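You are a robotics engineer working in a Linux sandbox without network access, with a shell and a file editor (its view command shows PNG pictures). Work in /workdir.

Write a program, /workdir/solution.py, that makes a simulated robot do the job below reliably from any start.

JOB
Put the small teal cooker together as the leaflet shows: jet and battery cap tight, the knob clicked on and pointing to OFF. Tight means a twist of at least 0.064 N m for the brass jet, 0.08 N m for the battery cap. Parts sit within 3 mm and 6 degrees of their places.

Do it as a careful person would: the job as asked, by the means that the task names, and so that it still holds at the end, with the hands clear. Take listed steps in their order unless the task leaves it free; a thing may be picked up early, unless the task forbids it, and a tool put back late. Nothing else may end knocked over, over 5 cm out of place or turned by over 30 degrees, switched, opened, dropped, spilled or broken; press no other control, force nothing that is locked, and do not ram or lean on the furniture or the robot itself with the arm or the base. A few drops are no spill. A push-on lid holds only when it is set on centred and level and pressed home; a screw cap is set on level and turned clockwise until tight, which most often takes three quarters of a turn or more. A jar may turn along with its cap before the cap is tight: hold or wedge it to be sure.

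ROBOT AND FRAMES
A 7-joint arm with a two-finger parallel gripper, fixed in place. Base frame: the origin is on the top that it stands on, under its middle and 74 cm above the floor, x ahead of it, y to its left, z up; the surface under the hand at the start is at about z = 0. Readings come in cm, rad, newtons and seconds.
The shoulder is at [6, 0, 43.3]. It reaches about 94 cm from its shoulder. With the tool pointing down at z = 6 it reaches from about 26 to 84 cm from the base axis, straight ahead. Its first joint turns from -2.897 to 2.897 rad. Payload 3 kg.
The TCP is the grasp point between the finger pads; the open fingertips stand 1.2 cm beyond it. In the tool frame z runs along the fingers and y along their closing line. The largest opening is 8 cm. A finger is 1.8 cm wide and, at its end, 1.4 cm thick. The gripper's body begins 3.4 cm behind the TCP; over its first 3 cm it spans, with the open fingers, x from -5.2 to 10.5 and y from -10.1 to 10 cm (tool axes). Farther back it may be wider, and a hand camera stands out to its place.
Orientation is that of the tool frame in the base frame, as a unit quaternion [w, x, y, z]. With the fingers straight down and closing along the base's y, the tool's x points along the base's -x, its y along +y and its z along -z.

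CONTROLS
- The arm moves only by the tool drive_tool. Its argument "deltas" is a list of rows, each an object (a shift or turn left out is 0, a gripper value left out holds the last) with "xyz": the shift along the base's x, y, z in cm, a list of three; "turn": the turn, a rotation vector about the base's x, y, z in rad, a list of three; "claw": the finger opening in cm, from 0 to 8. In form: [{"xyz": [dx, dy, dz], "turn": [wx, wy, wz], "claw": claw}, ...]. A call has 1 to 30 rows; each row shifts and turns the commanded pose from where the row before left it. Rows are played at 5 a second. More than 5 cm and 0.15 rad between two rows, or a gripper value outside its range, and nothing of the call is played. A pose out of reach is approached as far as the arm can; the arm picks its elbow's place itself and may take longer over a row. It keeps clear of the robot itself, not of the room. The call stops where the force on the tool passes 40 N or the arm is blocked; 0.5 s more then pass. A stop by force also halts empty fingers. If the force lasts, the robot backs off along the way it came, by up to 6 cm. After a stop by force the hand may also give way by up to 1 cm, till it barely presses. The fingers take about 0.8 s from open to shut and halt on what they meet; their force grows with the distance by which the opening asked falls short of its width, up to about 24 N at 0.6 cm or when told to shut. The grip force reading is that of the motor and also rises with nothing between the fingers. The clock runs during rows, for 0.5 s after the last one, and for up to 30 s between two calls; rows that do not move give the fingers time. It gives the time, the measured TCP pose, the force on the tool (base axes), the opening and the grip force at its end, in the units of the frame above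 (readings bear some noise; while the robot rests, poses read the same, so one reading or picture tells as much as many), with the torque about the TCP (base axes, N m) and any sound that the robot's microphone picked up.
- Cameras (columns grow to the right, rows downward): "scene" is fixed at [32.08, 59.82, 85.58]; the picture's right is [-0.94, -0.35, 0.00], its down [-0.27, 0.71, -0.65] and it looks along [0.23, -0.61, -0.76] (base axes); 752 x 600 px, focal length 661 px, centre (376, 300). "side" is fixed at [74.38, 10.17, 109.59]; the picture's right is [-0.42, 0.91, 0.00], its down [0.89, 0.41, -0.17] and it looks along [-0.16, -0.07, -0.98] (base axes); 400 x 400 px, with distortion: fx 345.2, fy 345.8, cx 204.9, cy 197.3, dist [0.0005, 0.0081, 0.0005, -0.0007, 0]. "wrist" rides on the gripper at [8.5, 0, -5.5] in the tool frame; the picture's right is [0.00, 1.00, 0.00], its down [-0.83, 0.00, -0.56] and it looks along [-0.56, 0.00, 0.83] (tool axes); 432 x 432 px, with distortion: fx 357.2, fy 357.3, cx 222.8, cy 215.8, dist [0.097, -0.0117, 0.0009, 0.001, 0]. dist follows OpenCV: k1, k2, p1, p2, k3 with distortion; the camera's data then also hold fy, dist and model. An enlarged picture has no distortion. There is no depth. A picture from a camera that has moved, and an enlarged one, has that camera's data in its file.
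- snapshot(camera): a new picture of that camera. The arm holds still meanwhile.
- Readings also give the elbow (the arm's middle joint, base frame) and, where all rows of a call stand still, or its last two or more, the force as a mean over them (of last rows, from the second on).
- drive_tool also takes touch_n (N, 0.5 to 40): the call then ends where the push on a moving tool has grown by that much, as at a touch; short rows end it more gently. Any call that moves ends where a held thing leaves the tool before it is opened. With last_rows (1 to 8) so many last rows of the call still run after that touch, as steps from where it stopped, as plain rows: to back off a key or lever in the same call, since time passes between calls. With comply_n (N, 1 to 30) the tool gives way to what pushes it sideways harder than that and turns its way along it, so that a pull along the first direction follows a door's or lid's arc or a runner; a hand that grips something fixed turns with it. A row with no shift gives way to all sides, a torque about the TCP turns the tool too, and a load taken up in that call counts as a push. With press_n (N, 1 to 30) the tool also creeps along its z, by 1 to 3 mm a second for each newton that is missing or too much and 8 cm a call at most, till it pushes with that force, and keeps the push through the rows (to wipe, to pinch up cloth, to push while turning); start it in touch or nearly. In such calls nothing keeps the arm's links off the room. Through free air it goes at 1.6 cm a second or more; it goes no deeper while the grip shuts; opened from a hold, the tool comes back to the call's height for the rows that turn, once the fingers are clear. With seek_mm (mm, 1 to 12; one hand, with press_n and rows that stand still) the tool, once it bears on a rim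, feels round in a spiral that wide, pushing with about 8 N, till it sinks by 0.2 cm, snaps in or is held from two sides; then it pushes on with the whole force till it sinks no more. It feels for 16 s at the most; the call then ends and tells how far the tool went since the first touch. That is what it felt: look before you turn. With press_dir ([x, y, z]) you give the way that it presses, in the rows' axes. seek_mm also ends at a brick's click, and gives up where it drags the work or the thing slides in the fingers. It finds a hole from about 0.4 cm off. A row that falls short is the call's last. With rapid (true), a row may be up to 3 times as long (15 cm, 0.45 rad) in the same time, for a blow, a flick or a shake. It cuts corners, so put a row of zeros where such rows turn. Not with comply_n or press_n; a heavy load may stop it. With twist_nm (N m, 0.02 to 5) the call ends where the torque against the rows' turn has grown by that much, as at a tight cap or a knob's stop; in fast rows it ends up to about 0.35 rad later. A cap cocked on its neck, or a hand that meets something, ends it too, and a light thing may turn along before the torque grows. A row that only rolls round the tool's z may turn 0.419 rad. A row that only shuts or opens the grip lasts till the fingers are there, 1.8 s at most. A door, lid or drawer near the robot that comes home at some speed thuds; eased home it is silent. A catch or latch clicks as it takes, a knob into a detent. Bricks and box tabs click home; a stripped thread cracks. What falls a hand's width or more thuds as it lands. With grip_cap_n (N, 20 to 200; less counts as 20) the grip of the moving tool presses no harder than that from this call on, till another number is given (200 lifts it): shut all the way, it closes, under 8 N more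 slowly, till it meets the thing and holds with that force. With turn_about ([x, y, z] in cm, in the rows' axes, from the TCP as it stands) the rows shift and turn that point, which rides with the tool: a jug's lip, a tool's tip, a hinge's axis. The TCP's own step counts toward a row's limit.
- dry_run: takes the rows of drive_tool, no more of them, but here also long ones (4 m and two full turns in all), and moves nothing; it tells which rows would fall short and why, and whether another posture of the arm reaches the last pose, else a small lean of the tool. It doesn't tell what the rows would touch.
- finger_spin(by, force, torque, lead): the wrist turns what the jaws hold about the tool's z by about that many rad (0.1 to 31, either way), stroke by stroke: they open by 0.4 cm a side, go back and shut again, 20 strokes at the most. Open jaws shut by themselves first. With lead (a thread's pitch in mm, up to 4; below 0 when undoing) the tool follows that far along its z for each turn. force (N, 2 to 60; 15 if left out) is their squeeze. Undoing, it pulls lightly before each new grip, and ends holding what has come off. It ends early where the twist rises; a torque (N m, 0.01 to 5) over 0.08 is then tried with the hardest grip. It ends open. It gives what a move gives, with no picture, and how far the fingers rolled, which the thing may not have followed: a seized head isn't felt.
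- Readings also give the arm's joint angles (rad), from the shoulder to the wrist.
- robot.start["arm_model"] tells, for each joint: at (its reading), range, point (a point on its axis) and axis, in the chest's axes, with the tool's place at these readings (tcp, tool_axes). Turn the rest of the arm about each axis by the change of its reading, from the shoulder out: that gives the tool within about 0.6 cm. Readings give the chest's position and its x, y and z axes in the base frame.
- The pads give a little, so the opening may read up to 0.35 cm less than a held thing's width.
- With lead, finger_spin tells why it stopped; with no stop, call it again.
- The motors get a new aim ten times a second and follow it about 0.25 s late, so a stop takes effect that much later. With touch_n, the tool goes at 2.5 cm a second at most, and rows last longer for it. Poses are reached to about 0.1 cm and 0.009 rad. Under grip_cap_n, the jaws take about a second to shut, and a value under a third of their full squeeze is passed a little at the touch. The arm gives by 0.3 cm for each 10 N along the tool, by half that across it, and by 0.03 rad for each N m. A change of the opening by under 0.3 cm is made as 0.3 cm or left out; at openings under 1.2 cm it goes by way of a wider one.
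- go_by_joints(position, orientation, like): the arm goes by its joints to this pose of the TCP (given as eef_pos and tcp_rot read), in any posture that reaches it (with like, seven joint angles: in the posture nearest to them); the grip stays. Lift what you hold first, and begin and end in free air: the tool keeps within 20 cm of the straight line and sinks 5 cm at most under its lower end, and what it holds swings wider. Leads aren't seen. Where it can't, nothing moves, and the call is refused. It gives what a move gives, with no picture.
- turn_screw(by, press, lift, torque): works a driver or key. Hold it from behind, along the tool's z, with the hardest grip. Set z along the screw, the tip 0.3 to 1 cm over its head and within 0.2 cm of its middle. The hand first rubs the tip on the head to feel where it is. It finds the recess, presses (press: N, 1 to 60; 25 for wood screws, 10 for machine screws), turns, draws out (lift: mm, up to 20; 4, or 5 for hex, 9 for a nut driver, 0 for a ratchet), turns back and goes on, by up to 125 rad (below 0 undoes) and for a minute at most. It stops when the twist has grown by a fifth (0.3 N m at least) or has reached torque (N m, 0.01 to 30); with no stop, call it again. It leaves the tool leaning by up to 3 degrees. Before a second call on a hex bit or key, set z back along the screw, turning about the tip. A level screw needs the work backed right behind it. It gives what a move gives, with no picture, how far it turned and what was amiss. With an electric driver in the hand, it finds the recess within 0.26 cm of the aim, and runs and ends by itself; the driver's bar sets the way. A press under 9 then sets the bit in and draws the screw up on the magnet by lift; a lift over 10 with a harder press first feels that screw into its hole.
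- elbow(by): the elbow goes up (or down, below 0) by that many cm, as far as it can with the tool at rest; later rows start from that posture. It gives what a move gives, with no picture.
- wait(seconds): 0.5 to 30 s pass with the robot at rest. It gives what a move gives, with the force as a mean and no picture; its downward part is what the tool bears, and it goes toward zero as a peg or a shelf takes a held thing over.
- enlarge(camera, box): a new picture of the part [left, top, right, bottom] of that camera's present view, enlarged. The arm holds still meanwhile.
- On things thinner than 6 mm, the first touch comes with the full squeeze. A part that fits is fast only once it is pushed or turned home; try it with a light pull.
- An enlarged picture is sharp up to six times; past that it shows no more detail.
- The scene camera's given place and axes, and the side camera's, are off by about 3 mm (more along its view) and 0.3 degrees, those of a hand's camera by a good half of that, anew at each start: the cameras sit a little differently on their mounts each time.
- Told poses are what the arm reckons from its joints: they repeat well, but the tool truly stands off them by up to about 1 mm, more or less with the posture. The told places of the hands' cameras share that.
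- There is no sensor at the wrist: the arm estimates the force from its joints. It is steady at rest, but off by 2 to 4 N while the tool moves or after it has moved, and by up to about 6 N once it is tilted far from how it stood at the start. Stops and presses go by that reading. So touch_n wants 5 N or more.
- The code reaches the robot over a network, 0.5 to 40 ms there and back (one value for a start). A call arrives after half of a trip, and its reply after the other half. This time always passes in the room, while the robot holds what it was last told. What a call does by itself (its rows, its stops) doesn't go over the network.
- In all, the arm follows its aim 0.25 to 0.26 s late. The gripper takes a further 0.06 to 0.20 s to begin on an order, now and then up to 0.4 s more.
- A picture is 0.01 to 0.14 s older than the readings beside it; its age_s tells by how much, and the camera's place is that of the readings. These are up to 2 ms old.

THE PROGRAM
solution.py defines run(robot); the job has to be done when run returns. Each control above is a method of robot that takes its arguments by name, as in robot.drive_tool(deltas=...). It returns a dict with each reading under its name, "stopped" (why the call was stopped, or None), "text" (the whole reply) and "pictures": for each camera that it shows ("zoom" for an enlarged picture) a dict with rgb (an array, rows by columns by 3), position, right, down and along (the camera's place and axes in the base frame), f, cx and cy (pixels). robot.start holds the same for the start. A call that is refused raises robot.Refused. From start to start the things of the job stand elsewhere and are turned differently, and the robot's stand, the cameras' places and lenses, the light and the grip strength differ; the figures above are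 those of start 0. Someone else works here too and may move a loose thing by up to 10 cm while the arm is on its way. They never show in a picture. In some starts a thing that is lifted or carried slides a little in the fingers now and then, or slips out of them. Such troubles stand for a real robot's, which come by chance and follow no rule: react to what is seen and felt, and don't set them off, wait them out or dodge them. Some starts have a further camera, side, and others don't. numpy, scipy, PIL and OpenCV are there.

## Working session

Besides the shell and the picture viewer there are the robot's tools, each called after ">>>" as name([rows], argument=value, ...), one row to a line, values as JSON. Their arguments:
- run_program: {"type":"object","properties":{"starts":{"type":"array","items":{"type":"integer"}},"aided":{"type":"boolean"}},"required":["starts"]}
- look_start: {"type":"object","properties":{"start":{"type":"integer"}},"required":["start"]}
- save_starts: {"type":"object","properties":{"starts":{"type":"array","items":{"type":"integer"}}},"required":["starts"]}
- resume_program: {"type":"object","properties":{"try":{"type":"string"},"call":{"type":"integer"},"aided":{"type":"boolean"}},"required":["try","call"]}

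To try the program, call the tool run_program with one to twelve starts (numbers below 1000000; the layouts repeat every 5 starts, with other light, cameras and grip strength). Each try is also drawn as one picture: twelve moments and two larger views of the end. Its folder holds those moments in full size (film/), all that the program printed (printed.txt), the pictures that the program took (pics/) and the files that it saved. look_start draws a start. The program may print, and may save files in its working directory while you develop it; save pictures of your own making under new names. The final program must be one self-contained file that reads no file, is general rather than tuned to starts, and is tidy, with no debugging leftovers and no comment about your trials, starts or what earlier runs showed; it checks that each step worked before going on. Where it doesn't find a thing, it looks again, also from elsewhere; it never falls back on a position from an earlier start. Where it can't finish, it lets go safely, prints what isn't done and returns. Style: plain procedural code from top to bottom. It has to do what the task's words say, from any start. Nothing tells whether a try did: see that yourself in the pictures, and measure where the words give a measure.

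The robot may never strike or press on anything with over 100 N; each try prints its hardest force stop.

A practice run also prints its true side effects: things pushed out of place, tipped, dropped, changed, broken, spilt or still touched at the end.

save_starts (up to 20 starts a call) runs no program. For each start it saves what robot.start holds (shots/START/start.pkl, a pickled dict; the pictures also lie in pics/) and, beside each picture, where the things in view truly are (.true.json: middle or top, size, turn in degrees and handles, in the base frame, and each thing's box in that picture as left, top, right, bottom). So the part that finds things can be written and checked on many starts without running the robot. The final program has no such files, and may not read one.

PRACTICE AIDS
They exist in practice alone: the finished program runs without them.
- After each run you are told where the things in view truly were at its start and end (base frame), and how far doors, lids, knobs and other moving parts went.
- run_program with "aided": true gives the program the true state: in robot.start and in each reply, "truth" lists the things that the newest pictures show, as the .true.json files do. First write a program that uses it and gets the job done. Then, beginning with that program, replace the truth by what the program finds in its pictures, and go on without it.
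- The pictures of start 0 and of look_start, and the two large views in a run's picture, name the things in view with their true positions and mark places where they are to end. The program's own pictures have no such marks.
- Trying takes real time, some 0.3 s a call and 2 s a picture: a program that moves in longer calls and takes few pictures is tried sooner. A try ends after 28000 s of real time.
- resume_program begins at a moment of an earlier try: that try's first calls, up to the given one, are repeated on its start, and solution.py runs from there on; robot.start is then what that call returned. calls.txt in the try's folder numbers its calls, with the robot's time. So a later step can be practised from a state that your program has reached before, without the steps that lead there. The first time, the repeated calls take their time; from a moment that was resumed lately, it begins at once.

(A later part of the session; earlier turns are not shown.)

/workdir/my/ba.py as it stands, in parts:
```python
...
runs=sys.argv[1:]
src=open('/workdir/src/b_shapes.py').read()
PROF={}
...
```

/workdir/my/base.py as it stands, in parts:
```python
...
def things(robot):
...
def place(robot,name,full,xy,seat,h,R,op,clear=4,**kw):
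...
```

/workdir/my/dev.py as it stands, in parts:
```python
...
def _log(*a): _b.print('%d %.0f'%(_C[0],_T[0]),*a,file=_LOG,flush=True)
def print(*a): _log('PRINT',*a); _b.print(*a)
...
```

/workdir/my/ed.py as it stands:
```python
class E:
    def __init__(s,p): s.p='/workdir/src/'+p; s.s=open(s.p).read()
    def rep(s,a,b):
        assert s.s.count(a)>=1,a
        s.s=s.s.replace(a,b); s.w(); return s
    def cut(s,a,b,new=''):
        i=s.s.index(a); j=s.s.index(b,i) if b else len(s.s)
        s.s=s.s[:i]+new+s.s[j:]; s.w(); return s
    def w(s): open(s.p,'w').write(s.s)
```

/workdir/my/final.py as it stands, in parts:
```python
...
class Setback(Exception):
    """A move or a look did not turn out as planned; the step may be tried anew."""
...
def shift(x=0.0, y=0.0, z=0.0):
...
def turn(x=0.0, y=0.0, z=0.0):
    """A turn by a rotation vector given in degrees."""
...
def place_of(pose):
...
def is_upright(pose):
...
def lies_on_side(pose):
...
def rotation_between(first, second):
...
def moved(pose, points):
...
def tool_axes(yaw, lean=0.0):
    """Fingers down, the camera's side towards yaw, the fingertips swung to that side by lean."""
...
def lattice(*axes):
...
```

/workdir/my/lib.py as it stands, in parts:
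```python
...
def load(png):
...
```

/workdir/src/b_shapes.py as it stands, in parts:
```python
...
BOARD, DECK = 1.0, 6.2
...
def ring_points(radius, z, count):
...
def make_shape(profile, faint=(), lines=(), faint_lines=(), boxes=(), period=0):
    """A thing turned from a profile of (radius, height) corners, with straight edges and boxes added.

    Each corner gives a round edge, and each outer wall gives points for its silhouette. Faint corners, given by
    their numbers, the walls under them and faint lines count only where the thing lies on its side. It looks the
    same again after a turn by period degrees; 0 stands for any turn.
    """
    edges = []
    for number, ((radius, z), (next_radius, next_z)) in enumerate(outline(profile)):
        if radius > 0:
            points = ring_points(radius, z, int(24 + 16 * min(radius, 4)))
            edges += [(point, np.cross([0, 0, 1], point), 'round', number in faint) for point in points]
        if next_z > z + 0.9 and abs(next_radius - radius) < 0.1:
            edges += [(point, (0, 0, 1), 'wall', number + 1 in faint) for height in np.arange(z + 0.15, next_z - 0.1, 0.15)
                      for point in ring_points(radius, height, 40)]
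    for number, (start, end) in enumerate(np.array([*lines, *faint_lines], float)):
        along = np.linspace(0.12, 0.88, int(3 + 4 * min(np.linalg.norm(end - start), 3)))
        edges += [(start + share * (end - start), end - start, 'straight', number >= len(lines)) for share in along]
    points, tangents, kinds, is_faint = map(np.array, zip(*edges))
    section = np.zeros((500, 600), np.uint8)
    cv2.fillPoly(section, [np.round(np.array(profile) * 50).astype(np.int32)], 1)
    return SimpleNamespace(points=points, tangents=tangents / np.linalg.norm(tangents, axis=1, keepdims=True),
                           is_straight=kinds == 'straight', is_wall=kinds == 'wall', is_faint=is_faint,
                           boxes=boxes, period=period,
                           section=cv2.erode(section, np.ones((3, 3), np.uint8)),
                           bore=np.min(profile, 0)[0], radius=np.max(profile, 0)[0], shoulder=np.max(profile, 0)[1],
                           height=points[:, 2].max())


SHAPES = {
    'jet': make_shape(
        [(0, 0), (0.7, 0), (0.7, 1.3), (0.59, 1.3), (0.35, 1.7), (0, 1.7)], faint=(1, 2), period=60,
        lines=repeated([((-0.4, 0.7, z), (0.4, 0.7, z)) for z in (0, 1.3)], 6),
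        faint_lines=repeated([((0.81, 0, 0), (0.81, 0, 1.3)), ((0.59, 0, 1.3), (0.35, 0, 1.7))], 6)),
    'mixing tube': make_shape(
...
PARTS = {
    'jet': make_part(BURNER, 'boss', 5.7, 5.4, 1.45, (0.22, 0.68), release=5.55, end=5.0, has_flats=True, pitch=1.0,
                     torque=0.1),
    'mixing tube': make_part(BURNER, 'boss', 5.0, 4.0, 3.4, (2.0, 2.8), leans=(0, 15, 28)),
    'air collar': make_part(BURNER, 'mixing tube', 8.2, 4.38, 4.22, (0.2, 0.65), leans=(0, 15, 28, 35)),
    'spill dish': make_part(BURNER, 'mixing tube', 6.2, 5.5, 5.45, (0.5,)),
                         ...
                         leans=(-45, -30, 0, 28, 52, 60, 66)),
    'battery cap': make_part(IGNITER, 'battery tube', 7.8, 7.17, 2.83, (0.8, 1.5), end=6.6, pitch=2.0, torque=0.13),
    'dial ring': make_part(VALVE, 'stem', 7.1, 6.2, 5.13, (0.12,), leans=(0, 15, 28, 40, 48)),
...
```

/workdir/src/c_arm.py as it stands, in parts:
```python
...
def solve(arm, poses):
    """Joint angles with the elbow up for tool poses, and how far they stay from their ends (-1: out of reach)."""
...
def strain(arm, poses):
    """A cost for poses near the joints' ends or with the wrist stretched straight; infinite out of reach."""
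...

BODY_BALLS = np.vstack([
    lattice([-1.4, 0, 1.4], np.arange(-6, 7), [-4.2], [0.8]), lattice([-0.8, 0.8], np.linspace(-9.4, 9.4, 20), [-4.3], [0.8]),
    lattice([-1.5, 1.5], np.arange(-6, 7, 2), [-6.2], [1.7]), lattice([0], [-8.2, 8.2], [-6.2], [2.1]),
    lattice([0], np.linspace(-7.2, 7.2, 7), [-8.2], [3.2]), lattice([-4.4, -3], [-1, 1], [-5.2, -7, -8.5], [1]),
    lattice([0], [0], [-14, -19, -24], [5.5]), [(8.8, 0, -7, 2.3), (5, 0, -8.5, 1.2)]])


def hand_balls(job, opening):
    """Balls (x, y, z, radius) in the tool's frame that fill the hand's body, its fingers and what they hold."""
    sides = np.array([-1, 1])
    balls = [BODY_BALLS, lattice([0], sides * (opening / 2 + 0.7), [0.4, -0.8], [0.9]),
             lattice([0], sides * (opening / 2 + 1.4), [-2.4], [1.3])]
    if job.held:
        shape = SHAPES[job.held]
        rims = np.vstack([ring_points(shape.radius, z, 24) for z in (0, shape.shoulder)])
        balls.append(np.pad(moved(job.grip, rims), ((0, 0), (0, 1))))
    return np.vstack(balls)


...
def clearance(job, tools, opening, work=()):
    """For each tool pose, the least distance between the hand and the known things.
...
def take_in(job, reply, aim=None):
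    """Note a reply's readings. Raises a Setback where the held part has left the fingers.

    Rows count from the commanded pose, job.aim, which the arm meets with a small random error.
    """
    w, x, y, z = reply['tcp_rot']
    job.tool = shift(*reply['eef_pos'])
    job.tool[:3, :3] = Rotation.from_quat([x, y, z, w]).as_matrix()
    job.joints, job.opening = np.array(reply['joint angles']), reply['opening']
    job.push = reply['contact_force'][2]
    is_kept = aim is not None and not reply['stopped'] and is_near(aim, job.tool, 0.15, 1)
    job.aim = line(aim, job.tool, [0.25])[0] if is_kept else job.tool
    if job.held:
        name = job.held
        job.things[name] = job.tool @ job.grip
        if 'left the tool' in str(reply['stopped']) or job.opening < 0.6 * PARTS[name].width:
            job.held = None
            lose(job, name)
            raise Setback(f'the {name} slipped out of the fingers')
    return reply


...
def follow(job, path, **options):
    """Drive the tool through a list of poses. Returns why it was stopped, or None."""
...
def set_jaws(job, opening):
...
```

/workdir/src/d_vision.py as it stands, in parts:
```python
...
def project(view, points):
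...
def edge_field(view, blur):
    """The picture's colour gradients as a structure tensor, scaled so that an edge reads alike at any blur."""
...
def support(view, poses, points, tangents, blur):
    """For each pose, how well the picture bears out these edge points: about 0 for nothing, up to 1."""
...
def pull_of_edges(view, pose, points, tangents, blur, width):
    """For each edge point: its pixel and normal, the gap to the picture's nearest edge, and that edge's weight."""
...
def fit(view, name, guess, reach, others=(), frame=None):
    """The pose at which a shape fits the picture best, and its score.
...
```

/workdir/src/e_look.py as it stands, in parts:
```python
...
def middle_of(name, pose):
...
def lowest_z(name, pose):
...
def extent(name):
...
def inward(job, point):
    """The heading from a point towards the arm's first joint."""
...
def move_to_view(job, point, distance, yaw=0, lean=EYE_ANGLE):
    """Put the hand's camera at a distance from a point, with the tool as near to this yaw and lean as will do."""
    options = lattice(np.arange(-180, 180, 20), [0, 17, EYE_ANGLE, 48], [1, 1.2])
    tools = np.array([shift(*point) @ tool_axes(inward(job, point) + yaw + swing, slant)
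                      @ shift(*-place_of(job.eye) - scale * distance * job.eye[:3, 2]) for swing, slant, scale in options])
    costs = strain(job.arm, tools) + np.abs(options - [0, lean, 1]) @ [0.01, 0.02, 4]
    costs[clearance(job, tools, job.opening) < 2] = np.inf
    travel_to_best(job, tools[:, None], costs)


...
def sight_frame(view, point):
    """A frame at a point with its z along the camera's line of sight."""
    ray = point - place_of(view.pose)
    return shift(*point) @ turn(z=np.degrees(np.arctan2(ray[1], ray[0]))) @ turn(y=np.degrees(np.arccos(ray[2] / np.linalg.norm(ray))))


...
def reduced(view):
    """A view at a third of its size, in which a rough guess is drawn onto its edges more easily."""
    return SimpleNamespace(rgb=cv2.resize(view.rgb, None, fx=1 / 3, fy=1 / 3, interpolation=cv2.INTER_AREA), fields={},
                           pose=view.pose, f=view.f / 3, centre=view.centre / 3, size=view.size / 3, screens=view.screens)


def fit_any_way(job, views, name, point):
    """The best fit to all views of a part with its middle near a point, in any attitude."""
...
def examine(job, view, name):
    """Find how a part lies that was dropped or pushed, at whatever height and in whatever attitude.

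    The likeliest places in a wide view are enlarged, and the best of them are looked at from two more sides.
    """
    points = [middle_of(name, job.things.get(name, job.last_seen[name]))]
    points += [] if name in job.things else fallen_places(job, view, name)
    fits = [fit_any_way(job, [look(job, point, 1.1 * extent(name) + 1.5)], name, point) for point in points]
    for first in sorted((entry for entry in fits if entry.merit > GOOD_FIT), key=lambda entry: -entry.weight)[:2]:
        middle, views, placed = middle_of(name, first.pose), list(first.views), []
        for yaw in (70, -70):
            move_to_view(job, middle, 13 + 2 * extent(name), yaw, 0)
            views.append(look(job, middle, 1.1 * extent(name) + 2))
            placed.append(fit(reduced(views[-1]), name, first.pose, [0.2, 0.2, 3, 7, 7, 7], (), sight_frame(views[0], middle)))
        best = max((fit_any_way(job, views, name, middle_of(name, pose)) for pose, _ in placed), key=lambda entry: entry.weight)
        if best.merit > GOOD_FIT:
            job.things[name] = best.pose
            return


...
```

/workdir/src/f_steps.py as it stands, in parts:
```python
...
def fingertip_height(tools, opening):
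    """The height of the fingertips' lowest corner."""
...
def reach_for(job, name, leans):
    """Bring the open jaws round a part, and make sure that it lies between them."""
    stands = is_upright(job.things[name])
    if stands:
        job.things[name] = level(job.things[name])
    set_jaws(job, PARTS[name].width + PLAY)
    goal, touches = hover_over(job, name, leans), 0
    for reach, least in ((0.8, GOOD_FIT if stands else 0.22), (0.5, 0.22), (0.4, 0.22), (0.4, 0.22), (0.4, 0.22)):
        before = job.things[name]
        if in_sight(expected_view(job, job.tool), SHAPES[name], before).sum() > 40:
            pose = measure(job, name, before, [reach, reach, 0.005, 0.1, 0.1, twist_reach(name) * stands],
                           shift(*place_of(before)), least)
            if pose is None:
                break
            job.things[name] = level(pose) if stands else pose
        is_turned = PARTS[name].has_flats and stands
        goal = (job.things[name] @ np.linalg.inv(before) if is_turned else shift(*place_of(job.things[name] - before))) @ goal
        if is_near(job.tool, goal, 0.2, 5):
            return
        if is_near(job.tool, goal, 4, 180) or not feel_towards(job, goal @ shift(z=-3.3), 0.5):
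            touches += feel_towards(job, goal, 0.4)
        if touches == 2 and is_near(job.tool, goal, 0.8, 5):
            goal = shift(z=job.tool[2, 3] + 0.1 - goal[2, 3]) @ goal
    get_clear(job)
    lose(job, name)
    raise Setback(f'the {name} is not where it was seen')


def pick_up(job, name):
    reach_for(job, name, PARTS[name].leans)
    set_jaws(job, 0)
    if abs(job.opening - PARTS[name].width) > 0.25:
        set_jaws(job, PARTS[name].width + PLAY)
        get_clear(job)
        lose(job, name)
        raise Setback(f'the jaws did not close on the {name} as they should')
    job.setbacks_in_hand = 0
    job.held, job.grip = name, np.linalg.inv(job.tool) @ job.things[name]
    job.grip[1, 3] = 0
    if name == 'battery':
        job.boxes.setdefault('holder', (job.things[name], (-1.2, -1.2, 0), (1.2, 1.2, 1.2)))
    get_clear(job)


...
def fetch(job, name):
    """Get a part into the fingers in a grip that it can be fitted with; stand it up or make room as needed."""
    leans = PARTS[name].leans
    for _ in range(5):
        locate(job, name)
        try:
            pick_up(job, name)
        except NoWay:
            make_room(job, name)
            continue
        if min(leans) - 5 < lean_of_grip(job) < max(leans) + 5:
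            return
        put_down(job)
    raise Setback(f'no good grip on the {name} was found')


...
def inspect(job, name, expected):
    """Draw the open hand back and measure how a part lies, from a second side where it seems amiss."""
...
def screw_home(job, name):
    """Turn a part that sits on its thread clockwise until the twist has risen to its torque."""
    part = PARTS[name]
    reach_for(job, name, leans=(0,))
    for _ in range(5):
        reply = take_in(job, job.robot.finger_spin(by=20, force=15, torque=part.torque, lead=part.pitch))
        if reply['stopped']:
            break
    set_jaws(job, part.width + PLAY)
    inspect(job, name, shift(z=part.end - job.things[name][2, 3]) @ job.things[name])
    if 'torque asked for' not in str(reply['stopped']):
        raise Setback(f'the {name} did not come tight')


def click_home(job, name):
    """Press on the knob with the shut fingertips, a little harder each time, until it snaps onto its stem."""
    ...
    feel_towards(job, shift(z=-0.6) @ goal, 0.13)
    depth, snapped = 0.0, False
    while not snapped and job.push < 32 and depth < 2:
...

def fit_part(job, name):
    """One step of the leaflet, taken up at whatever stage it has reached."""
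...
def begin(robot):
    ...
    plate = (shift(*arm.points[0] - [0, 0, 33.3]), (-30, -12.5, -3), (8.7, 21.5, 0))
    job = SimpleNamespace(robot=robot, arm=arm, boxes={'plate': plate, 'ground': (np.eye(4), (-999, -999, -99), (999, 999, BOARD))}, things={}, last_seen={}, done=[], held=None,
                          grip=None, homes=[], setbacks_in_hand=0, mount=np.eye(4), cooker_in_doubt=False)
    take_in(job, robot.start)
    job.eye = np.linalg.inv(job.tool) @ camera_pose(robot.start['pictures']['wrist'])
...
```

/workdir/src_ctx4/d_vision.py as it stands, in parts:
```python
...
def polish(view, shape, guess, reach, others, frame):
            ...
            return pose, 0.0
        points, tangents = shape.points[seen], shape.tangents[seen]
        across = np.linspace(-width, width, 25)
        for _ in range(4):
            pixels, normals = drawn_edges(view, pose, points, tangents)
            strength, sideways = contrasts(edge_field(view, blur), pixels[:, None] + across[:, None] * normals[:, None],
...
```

>>> resume_program(try="033_start17", call=267, aided=true)

```text
start 17: the program ran to its end; ended at 652 s after 21 calls; force stops 0; side effects: none; picture: runs/037_start17/film.png
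truly, at the start (base frame, cm): small teal cooker middle [49.1, -7.9, 4.2], turned 136.0 degrees; mixing tube middle [39.8, 11.4, 3.1], turned 139.0 degrees; copper air collar middle [33.5, 16.7, 1.7], turned 139.0 degrees; spill dish middle [27.6, 5.1, 1.8], turned 139.0 degrees; burner cup middle [26.0, 21.9, 2.1], turned 139.0 degrees; brass flame ring middle [41.9, 19.7, 1.9], turned 139.0 degrees; black burner disc middle [34.7, 25.7, 1.7], turned 139.0 degrees; black pot rest middle [66.0, -30.8, 4.3], turned 136.0 degrees; spark battery middle [15.3, 10.5, 3.5], turned 139.0 degrees; chrome dial ring middle [83.3, -24.7, 1.5], turned 136.0 degrees; brass jet middle [71.2, -12.9, 1.9], turned 136.0 degrees; battery cap middle [19.8, 15.6, 2.4], turned 139.0 degrees; pointer knob middle [77.1, -18.7, 2.3], turned 136.0 degrees; cooker parts board middle [29.9, 13.7, 1.1], turned 139.0 degrees
truly, at the end (base frame, cm): small teal cooker middle [49.0, -7.9, 4.2], turned 136.0 degrees; mixing tube middle [47.7, -9.2, 6.1], turned 136.0 degrees; spill dish middle [47.8, -9.2, 6.3], turned 145.0 degrees; burner cup middle [47.7, -9.2, 8.3], turned 75.0 degrees; brass flame ring middle [47.6, -9.3, 9.6], turned 95.0 degrees; black burner disc middle [47.7, -9.3, 10.5], turned 85.0 degrees; black pot rest middle [66.0, -30.8, 4.3], turned 136.0 degrees; chrome dial ring middle [83.3, -24.7, 1.5], turned 136.0 degrees; battery cap middle [62.4, -4.2, 8.0], turned 105.0 degrees; pointer knob middle [77.1, -18.7, 2.3], turned 136.0 degrees; cooker parts board middle [69.8, -26.9, 0.5], turned 136.0 degrees; cooker parts board middle [29.9, 13.7, 1.1], turned 139.0 degrees; cooker leaflet middle [29.2, -30.4, 13.3], turned 136.0 degrees
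(107.0, {'centre': [62.4, -4.1, 8.0], 'tilt': 0, 'foot_top_z': [6.6, 9.4]})
.0, 0.0]
contact_force: [0.2, -0.7, 1.3]
mean force: [0.39, -0.81, 1.27]
ft_torque: [0.07, -0.06, -0.14]
opening: 4.46
grip_force: 0.0
joint angles: [-0.07, 0.691, -0.005, 2.094, 0.012, 0.342, -0.08]
elbow: [32.38, -1.9, 62.39]
chest position: [0.02, 0.0, 43.31]
chest axes: [[1.0, 0.0, 0.0], [0.0, 1.0, 0.0], [0.0, 0.0, 1.0]]
fingers rolled: 0.017
strokes: 2
stopped: the twist at the wrist rose to the torque asked for
0.1 108.0 fingers rolled: 0.017 strokes: 2 the twist at the wrist rose to the torque asked for
0.1 109.0 fingers rolled: 0.017 strokes: 2 the twist at the wrist rose to the torque asked for
0.13 107.0 fingers rolled: 0.035 strokes: 2 the twist at the wrist rose to the torque asked for
0.13 107.0 fingers rolled: 0.035 strokes: 2 the twist at the wrist rose to the torque asked for
0.16 106.0 fingers rolled: 0.035 strokes: 2 the twist at the wrist rose to the torque asked for
0.2 107.0 fingers rolled: 0.035 strokes: 2 the twist at the wrist rose to the torque asked for
0.25 105.0 fingers rolled: 0.401 strokes: 2 the twist at the wrist rose to the torque asked for
0.3 107.0 fingers rolled: 0.035 strokes: 2 the twist at the wrist rose to the torque asked for
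0.4 105.0 fingers rolled: 2.007 strokes: 3 None
0.5 105.0 fingers rolled: 2.007 strokes: 2 None
```

```bash
cd /workdir/my; cat > e.py <<'EOF'
from ed import E
b=E('b_shapes.py')
b.rep("torque=0.1),","torque=0.064),").rep("torque=0.13)","torque=0.08)")
f=E('f_steps.py')
f.rep('''    """Turn a part that sits on its thread clockwise until the twist has risen to its torque."""''','''    """Turn a part that sits on its thread clockwise until the twist has risen well past its torque.

    Where the fingers slide round it instead, they squeeze harder and ask for a smaller margin.
    """''')
f.rep('''    for _ in range(5):
        reply = take_in(job, job.robot.finger_spin(by=20, force=15, torque=part.torque, lead=part.pitch))
''','''    for margin, force in ((1.6, 15), (1.6, 15), (1.6, 15), (1.3, 60), (1.1, 60)):
        reply = take_in(job, job.robot.finger_spin(by=20, force=force, torque=margin * part.torque, lead=part.pitch))
''')
f.cut("    depth, snapped = 0.0, False","def fit_part",'''    depth = 0.0
    while not job.has_snapped and job.push < 32 and depth < 2:
        depth += 0.15
        take_in(job, job.robot.drive_tool(deltas=[{'xyz': [0, 0, -0.15]}]))
    take_in(job, job.robot.drive_tool(deltas=[{'xyz': [0, 0, (depth + 0.5) / 3]}] * 3))
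    set_jaws(job, 5)
    inspect(job, name, knob)
    if not job.has_snapped:
        fetch(job, name)
        raise Setback(f'the {name} did not click')


''')
f.rep("    job.setbacks_in_hand = 0\n","    job.setbacks_in_hand, job.has_snapped = 0, False\n")
f.cut("    job = SimpleNamespace(robot=robot","    take_in(job, robot.start)",'''    ground = (np.eye(4), (-999, -999, -99), (999, 999, BOARD))
    job = SimpleNamespace(robot=robot, arm=arm, mount=np.eye(4), boxes={'plate': plate, 'ground': ground}, things={},
                          last_seen={}, homes=[], done=[], held=None, grip=None, setbacks_in_hand=0,
                          has_snapped=False, cooker_in_doubt=False)
''')
c=E('c_arm.py')
c.rep("    job.push = reply['contact_force'][2]\n","    job.push = reply['contact_force'][2]\n    job.has_snapped |= 'snap' in reply.get('text', '')\n")
EOF
python3 e.py; cd ..; grep -h "snap" runs/033_start1*/log.txt | wc -l; grep -ho "heard: [a-z ,]*" runs/0[23]*/log.txt | sort | uniq -c; awk 'length>120{print FILENAME": "FNR": "length}' src/*.py | wc -l; python3 - <<'EOF'
import pickle
s=pickle.load(open('/workdir/shots/0/start.pkl','rb')); print(s.keys()); print('snap' in s.get('text',''))
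EOF
```

```text
5
     21 heard: snap 
     32 heard: thud 
      2 heard: thud, thud 
23
dict_keys(['stopped', 'text', 'time_s', 'eef_pos', 'tcp_rot', 'contact_force', 'ft_torque', 'opening', 'grip_force', 'joint angles', 'elbow', 'chest position', 'chest axes', 'pictures', 'arm_model'])
False
```

```bash
cd /workdir/my; cat > e.py <<'EOF'
from ed import E
f=E('f_steps.py')
f.rep("""    depth = 0.0
    while not job.has_snapped and""","""    depth, snaps = 0.0, job.snaps
    while job.snaps == snaps and""")
f.rep("if not job.has_snapped:","if not job.snaps:").rep("job.setbacks_in_hand, job.has_snapped = 0, False","job.setbacks_in_hand = job.snaps = 0").rep("has_snapped=False","snaps=0")
c=E('c_arm.py')
c.rep("    job.has_snapped |= 'snap' in reply.get('text', '')\n","    job.snaps += sum('snap' in text for text in reply['text'].splitlines() if text.startswith('heard'))\n")
EOF
python3 e.py; cd ..; awk 'length>120{print FILENAME":"FNR":"$0}' src/*.py | sed 's/^src.//'
```

```text
b_shapes.py:43:            edges += [(point, (0, 0, 1), 'wall', number + 1 in faint) for height in np.arange(z + 0.15, next_z - 0.1, 0.15)
c_arm.py:29:        steps = (slopes @ np.linalg.solve(np.swapaxes(slopes, 1, 2) @ slopes + 1e-4 * np.eye(6), errors[..., None]))[..., 0]
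c_arm.py:43:    lattice([-1.4, 0, 1.4], np.arange(-6, 7), [-4.2], [0.8]), lattice([-0.8, 0.8], np.linspace(-9.4, 9.4, 20), [-4.3], [0.8]),
c_arm.py:81:    gaps['column'] = np.maximum(np.linalg.norm((centres - job.arm.points[0])[..., :2], axis=-1) - 10.5, 10 - centres[..., 2])
c_arm.py:177:        if solve(job.arm, straight[45::90])[1].min() > 0.12 and clearance(job, shift(z=25) @ straight[::45], 8).min() > 2:
d_vision.py:54:    column, row = (np.hypot(local[..., 0], local[..., 1]) * 50 + 0.5).astype(int), (local[..., 2] * 50 + 0.5).astype(int)
d_vision.py:107:            rows, values = [np.diag(1 / reach)], [-np.r_[place_of(stray), np.degrees(rotation_between(np.eye(4), stray))] / reach]
d_vision.py:110:                pixels, normals, gaps, weights = pull_of_edges(view, pose, shape.points[seen], shape.tangents[seen], blur, width)
d_vision.py:116:    return pose, np.mean([support(view, pose[None], shape.points[seen], shape.tangents[seen], 1.2) for view, seen in sights])
e_look.py:18:        screens += [(side, (-1, half - 0.05, -1.2), (1, half + 1.5, 1.25)), (side, (-1.1, half + 0.5, -3.6), (1.1, half + 2.7, -1))]
e_look.py:83:                      @ shift(*-place_of(job.eye) - scale * distance * job.eye[:3, 2]) for swing, slant, scale in options])
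e_look.py:145:    follow(job, np.array([hub @ turn(z=part) @ np.linalg.inv(hub) @ start for part in np.linspace(0, angle, 15)]), touch_n=12)
e_look.py:213:        hits |= np.abs(distances - large + 0.5) < small if 'pot rest' in (name, other) else distances < 0.8 * small + large
e_look.py:293:    return SimpleNamespace(**{**vars(view), 'fields': {blur: edge_field(view, blur) * mask[..., None] for blur in (1.6, 2, 3)}})
e_look.py:299:    return shift(*point) @ turn(z=np.degrees(np.arctan2(ray[1], ray[0]))) @ turn(y=np.degrees(np.arccos(ray[2] / np.linalg.norm(ray))))
e_look.py:320:        if min(gaps, default=99) > 1 + extent(name) / 2 and sum(lies_on_side(other) == lies_on_side(pose) for other in chosen) < 2:
e_look.py:328:                           pose=view.pose, f=view.f / 3, centre=view.centre / 3, size=view.size / 3, screens=view.screens)
e_look.py:359:            placed.append(fit(reduced(views[-1]), name, first.pose, [0.2, 0.2, 3, 7, 7, 7], (), sight_frame(views[0], middle)))
e_look.py:360:        best = max((fit_any_way(job, views, name, middle_of(name, pose)) for pose, _ in placed), key=lambda entry: entry.weight)
f_steps.py:49:    rises = (lowest_z(name, pose) + (0.1 if is_upright(pose) else 0.2) - fingertip_height(tools, job.opening)).clip(min=0)
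f_steps.py:105:        goal = (job.things[name] @ np.linalg.inv(before) if is_turned else shift(*place_of(job.things[name] - before))) @ goal
f_steps.py:172:    costs = strain(job.arm, tools) + np.add.outer(0.2 * np.arange(len(spots)), 0.25 * errors).ravel() + 2 * np.maximum(0, 1.5 - gaps)
f_steps.py:246:        others = [(SHAPES[name], job.things[name]) for name in job.done if name != guide] + [(SHAPES[job.held], tool @ job.grip)]
```

```bash
cd /workdir/my; cat > e.py <<'EOF'
from ed import E
b=E('b_shapes.py')
b.rep("""            edges += [(point, (0, 0, 1), 'wall', number + 1 in faint) for height in np.arange(z + 0.15, next_z - 0.1, 0.15)
                      for point in ring_points(radius, height, 40)]""","""            edges += [(point, (0, 0, 1), 'wall', number + 1 in faint)
                      for height in np.arange(z + 0.15, next_z - 0.1, 0.15) for point in ring_points(radius, height, 40)]""".replace(" for point in ring_points(radius, height, 40)]","\n                      for point in ring_points(radius, height, 40)]"))
c=E('c_arm.py')
c.rep("""        steps = (slopes @ np.linalg.solve(np.swapaxes(slopes, 1, 2) @ slopes + 1e-4 * np.eye(6), errors[..., None]))[..., 0]
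""","""        damped = np.swapaxes(slopes, 1, 2) @ slopes + 1e-4 * np.eye(6)
        steps = (slopes @ np.linalg.solve(damped, errors[..., None]))[..., 0]
""")
c.cut("BODY_BALLS =","def hand_balls","""BODY_BALLS = np.vstack([
    lattice([-1.4, 0, 1.4], np.arange(-6, 7), [-4.2], [0.8]),
    lattice([-0.8, 0.8], np.linspace(-9.4, 9.4, 20), [-4.3], [0.8]),
    lattice([-1.5, 1.5], np.arange(-6, 7, 2), [-6.2], [1.7]),
    lattice([0], [-8.2, 8.2], [-6.2], [2.1]),
    lattice([0], np.linspace(-7.2, 7.2, 7), [-8.2], [3.2]),
    lattice([-4.4, -3], [-1, 1], [-5.2, -7, -8.5], [1]),
    lattice([0], [0], [-14, -19, -24], [5.5]),
    [(8.8, 0, -7, 2.3), (5, 0, -8.5, 1.2)]])


""")
c.rep("""    gaps['column'] = np.maximum(np.linalg.norm((centres - job.arm.points[0])[..., :2], axis=-1) - 10.5, 10 - centres[..., 2])
""","""    from_axis = np.linalg.norm((centres - job.arm.points[0])[..., :2], axis=-1)
    gaps['column'] = np.maximum(from_axis - 10.5, 10 - centres[..., 2])
""")
c.rep("""        if solve(job.arm, straight[45::90])[1].min() > 0.12 and clearance(job, shift(z=25) @ straight[::45], 8).min() > 2:
""","""        is_in_reach = solve(job.arm, straight[45::90])[1].min() > 0.12
        if is_in_reach and clearance(job, shift(z=25) @ straight[::45], 8).min() > 2:
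""")
d=E('d_vision.py')
d.rep("""    column, row = (np.hypot(local[..., 0], local[..., 1]) * 50 + 0.5).astype(int), (local[..., 2] * 50 + 0.5).astype(int)
""","""    column = (np.hypot(local[..., 0], local[..., 1]) * 50 + 0.5).astype(int)
    row = (local[..., 2] * 50 + 0.5).astype(int)
""")
d.rep("""            rows, values = [np.diag(1 / reach)], [-np.r_[place_of(stray), np.degrees(rotation_between(np.eye(4), stray))] / reach]
""","""            rows = [np.diag(1 / reach)]
            values = [-np.r_[place_of(stray), np.degrees(rotation_between(np.eye(4), stray))] / reach]
""")
d.rep("""                pixels, normals, gaps, weights = pull_of_edges(view, pose, shape.points[seen], shape.tangents[seen], blur, width)
                slopes = ((project(view, moved(nudged, shape.points[seen])) - pixels) * normals).sum(-1).T / nudge
""","""                points, tangents = shape.points[seen], shape.tangents[seen]
                pixels, normals, gaps, weights = pull_of_edges(view, pose, points, tangents, blur, width)
                slopes = ((project(view, moved(nudged, points)) - pixels) * normals).sum(-1).T / nudge
""")
d.rep("""    return pose, np.mean([support(view, pose[None], shape.points[seen], shape.tangents[seen], 1.2) for view, seen in sights])
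""","""    scores = [support(view, pose[None], shape.points[seen], shape.tangents[seen], 1.2) for view, seen in sights]
    return pose, np.mean(scores)
""")
g=E('e_look.py')
g.rep("""(1, half + 1.5, 1.25)), (side,""","""(1, half + 1.5, 1.25)),
                    (side,""")
g.rep("""    tools = np.array([shift(*point) @ tool_axes(inward(job, point) + yaw + swing, slant)
                      @ shift(*-place_of(job.eye) - scale * distance * job.eye[:3, 2]) for swing, slant, scale in options])
""","""    tools = np.array([shift(*point) @ tool_axes(inward(job, point) + yaw + swing, slant)
                      @ shift(*-place_of(job.eye) - scale * distance * job.eye[:3, 2])
                      for swing, slant, scale in options])
""")
g.rep("""    follow(job, np.array([hub @ turn(z=part) @ np.linalg.inv(hub) @ start for part in np.linspace(0, angle, 15)]), touch_n=12)
""","""    path = [hub @ turn(z=part) @ np.linalg.inv(hub) @ start for part in np.linspace(0, angle, 15)]
    follow(job, path, touch_n=12)
""")
g.rep("""        hits |= np.abs(distances - large + 0.5) < small if 'pot rest' in (name, other) else distances < 0.8 * small + large
""","""        is_hollow = 'pot rest' in (name, other)
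        hits |= np.abs(distances - large + 0.5) < small if is_hollow else distances < 0.8 * small + large
""")
g.rep("""    return SimpleNamespace(**{**vars(view), 'fields': {blur: edge_field(view, blur) * mask[..., None] for blur in (1.6, 2, 3)}})
""","""    fields = {blur: edge_field(view, blur) * mask[..., None] for blur in (1.6, 2, 3)}
    return SimpleNamespace(**{**vars(view), 'fields': fields})
""")
g.rep("""    ray = point - place_of(view.pose)
    return shift(*point) @ turn(z=np.degrees(np.arctan2(ray[1], ray[0]))) @ turn(y=np.degrees(np.arccos(ray[2] / np.linalg.norm(ray))))
""","""    x, y, z = point - place_of(view.pose)
    return shift(*point) @ turn(z=np.degrees(np.arctan2(y, x))) @ turn(y=np.degrees(np.arctan2(np.hypot(x, y), z)))
""")
g.rep("""        if min(gaps, default=99) > 1 + extent(name) / 2 and sum(lies_on_side(other) == lies_on_side(pose) for other in chosen) < 2:
""","""        alike = sum(lies_on_side(other) == lies_on_side(pose) for other in chosen)
        if min(gaps, default=99) > 1 + extent(name) / 2 and alike < 2:
""")
g.rep("""    return SimpleNamespace(rgb=cv2.resize(view.rgb, None, fx=1 / 3, fy=1 / 3, interpolation=cv2.INTER_AREA), fields={},
                           pose=view.pose, f=view.f / 3, centre=view.centre / 3, size=view.size / 3, screens=view.screens)
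""","""    rgb = cv2.resize(view.rgb, None, fx=1 / 3, fy=1 / 3, interpolation=cv2.INTER_AREA)
    return SimpleNamespace(rgb=rgb, pose=view.pose, f=view.f / 3, fields={}, screens=view.screens,
                           centre=view.centre / 3, size=view.size / 3)
""")
g.rep("""            placed.append(fit(reduced(views[-1]), name, first.pose, [0.2, 0.2, 3, 7, 7, 7], (), sight_frame(views[0], middle)))
        best = max((fit_any_way(job, views, name, middle_of(name, pose)) for pose, _ in placed), key=lambda entry: entry.weight)
""","""            pose, _ = fit(reduced(views[-1]), name, first.pose, [0.2, 0.2, 3, 7, 7, 7], (), frame)
            placed.append(middle_of(name, pose))
        best = max((fit_any_way(job, views, name, point) for point in placed), key=lambda entry: entry.weight)
""")
g.rep("""list(first.views), []
""","""list(first.views), []
        frame = sight_frame(views[0], middle)
""")
f=E('f_steps.py')
f.rep("""    rises = (lowest_z(name, pose) + (0.1 if is_upright(pose) else 0.2) - fingertip_height(tools, job.opening)).clip(min=0)
""","""    floor = lowest_z(name, pose) + (0.1 if is_upright(pose) else 0.2)
    rises = (floor - fingertip_height(tools, job.opening)).clip(min=0)
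""")
f.rep("""        is_turned = PARTS[name].has_flats and stands
        goal = (job.things[name] @ np.linalg.inv(before) if is_turned else shift(*place_of(job.things[name] - before))) @ goal
""","""        if PARTS[name].has_flats and stands:
            goal = job.things[name] @ np.linalg.inv(before) @ goal
        else:
            goal = shift(*place_of(job.things[name] - before)) @ goal
""")
f.rep("""    costs = strain(job.arm, tools) + np.add.outer(0.2 * np.arange(len(spots)), 0.25 * errors).ravel() + 2 * np.maximum(0, 1.5 - gaps)
""","""    costs = strain(job.arm, tools) + np.add.outer(0.2 * np.arange(len(spots)), 0.25 * errors).ravel()
    costs += 2 * np.maximum(0, 1.5 - gaps)
""")
f.rep("""        others = [(SHAPES[name], job.things[name]) for name in job.done if name != guide] + [(SHAPES[job.held], tool @ job.grip)]
""","""        others = [(SHAPES[name], job.things[name]) for name in job.done if name != guide]
        others.append((SHAPES[job.held], tool @ job.grip))
""")
EOF
python3 e.py; cd ..; awk 'length>120{print FILENAME":"FNR":"$0}' src/*.py
cat > my/x9.py <<'EOF'

_pr=print
def print(*a):
    _log('PRINT',*a)
    if not str(a[0]).endswith('in place.'): _b.print(str(a[0])[:110])
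EOF
cat > my/sm.sh <<'EOF'
# short summary of a batch: setbacks, odd stops, final offsets
for d in $(ls -d /workdir/runs/$1*); do echo "== $(basename $d) $(grep END $d/log.txt) seeks $(grep -c SEEK $d/log.txt)"; grep -E "CRASH|Error|passed its|blocked|HELD.*true tilt ([3-9]|[1-9][0-9])|> make_room|DRY" $d/log.txt | sed -E 's/J \[[^]]*\]//' | cut -c1-${C:-130}; done
EOF
sh my/build.sh my/x9.py
```

```text
1496 my/final.py
```

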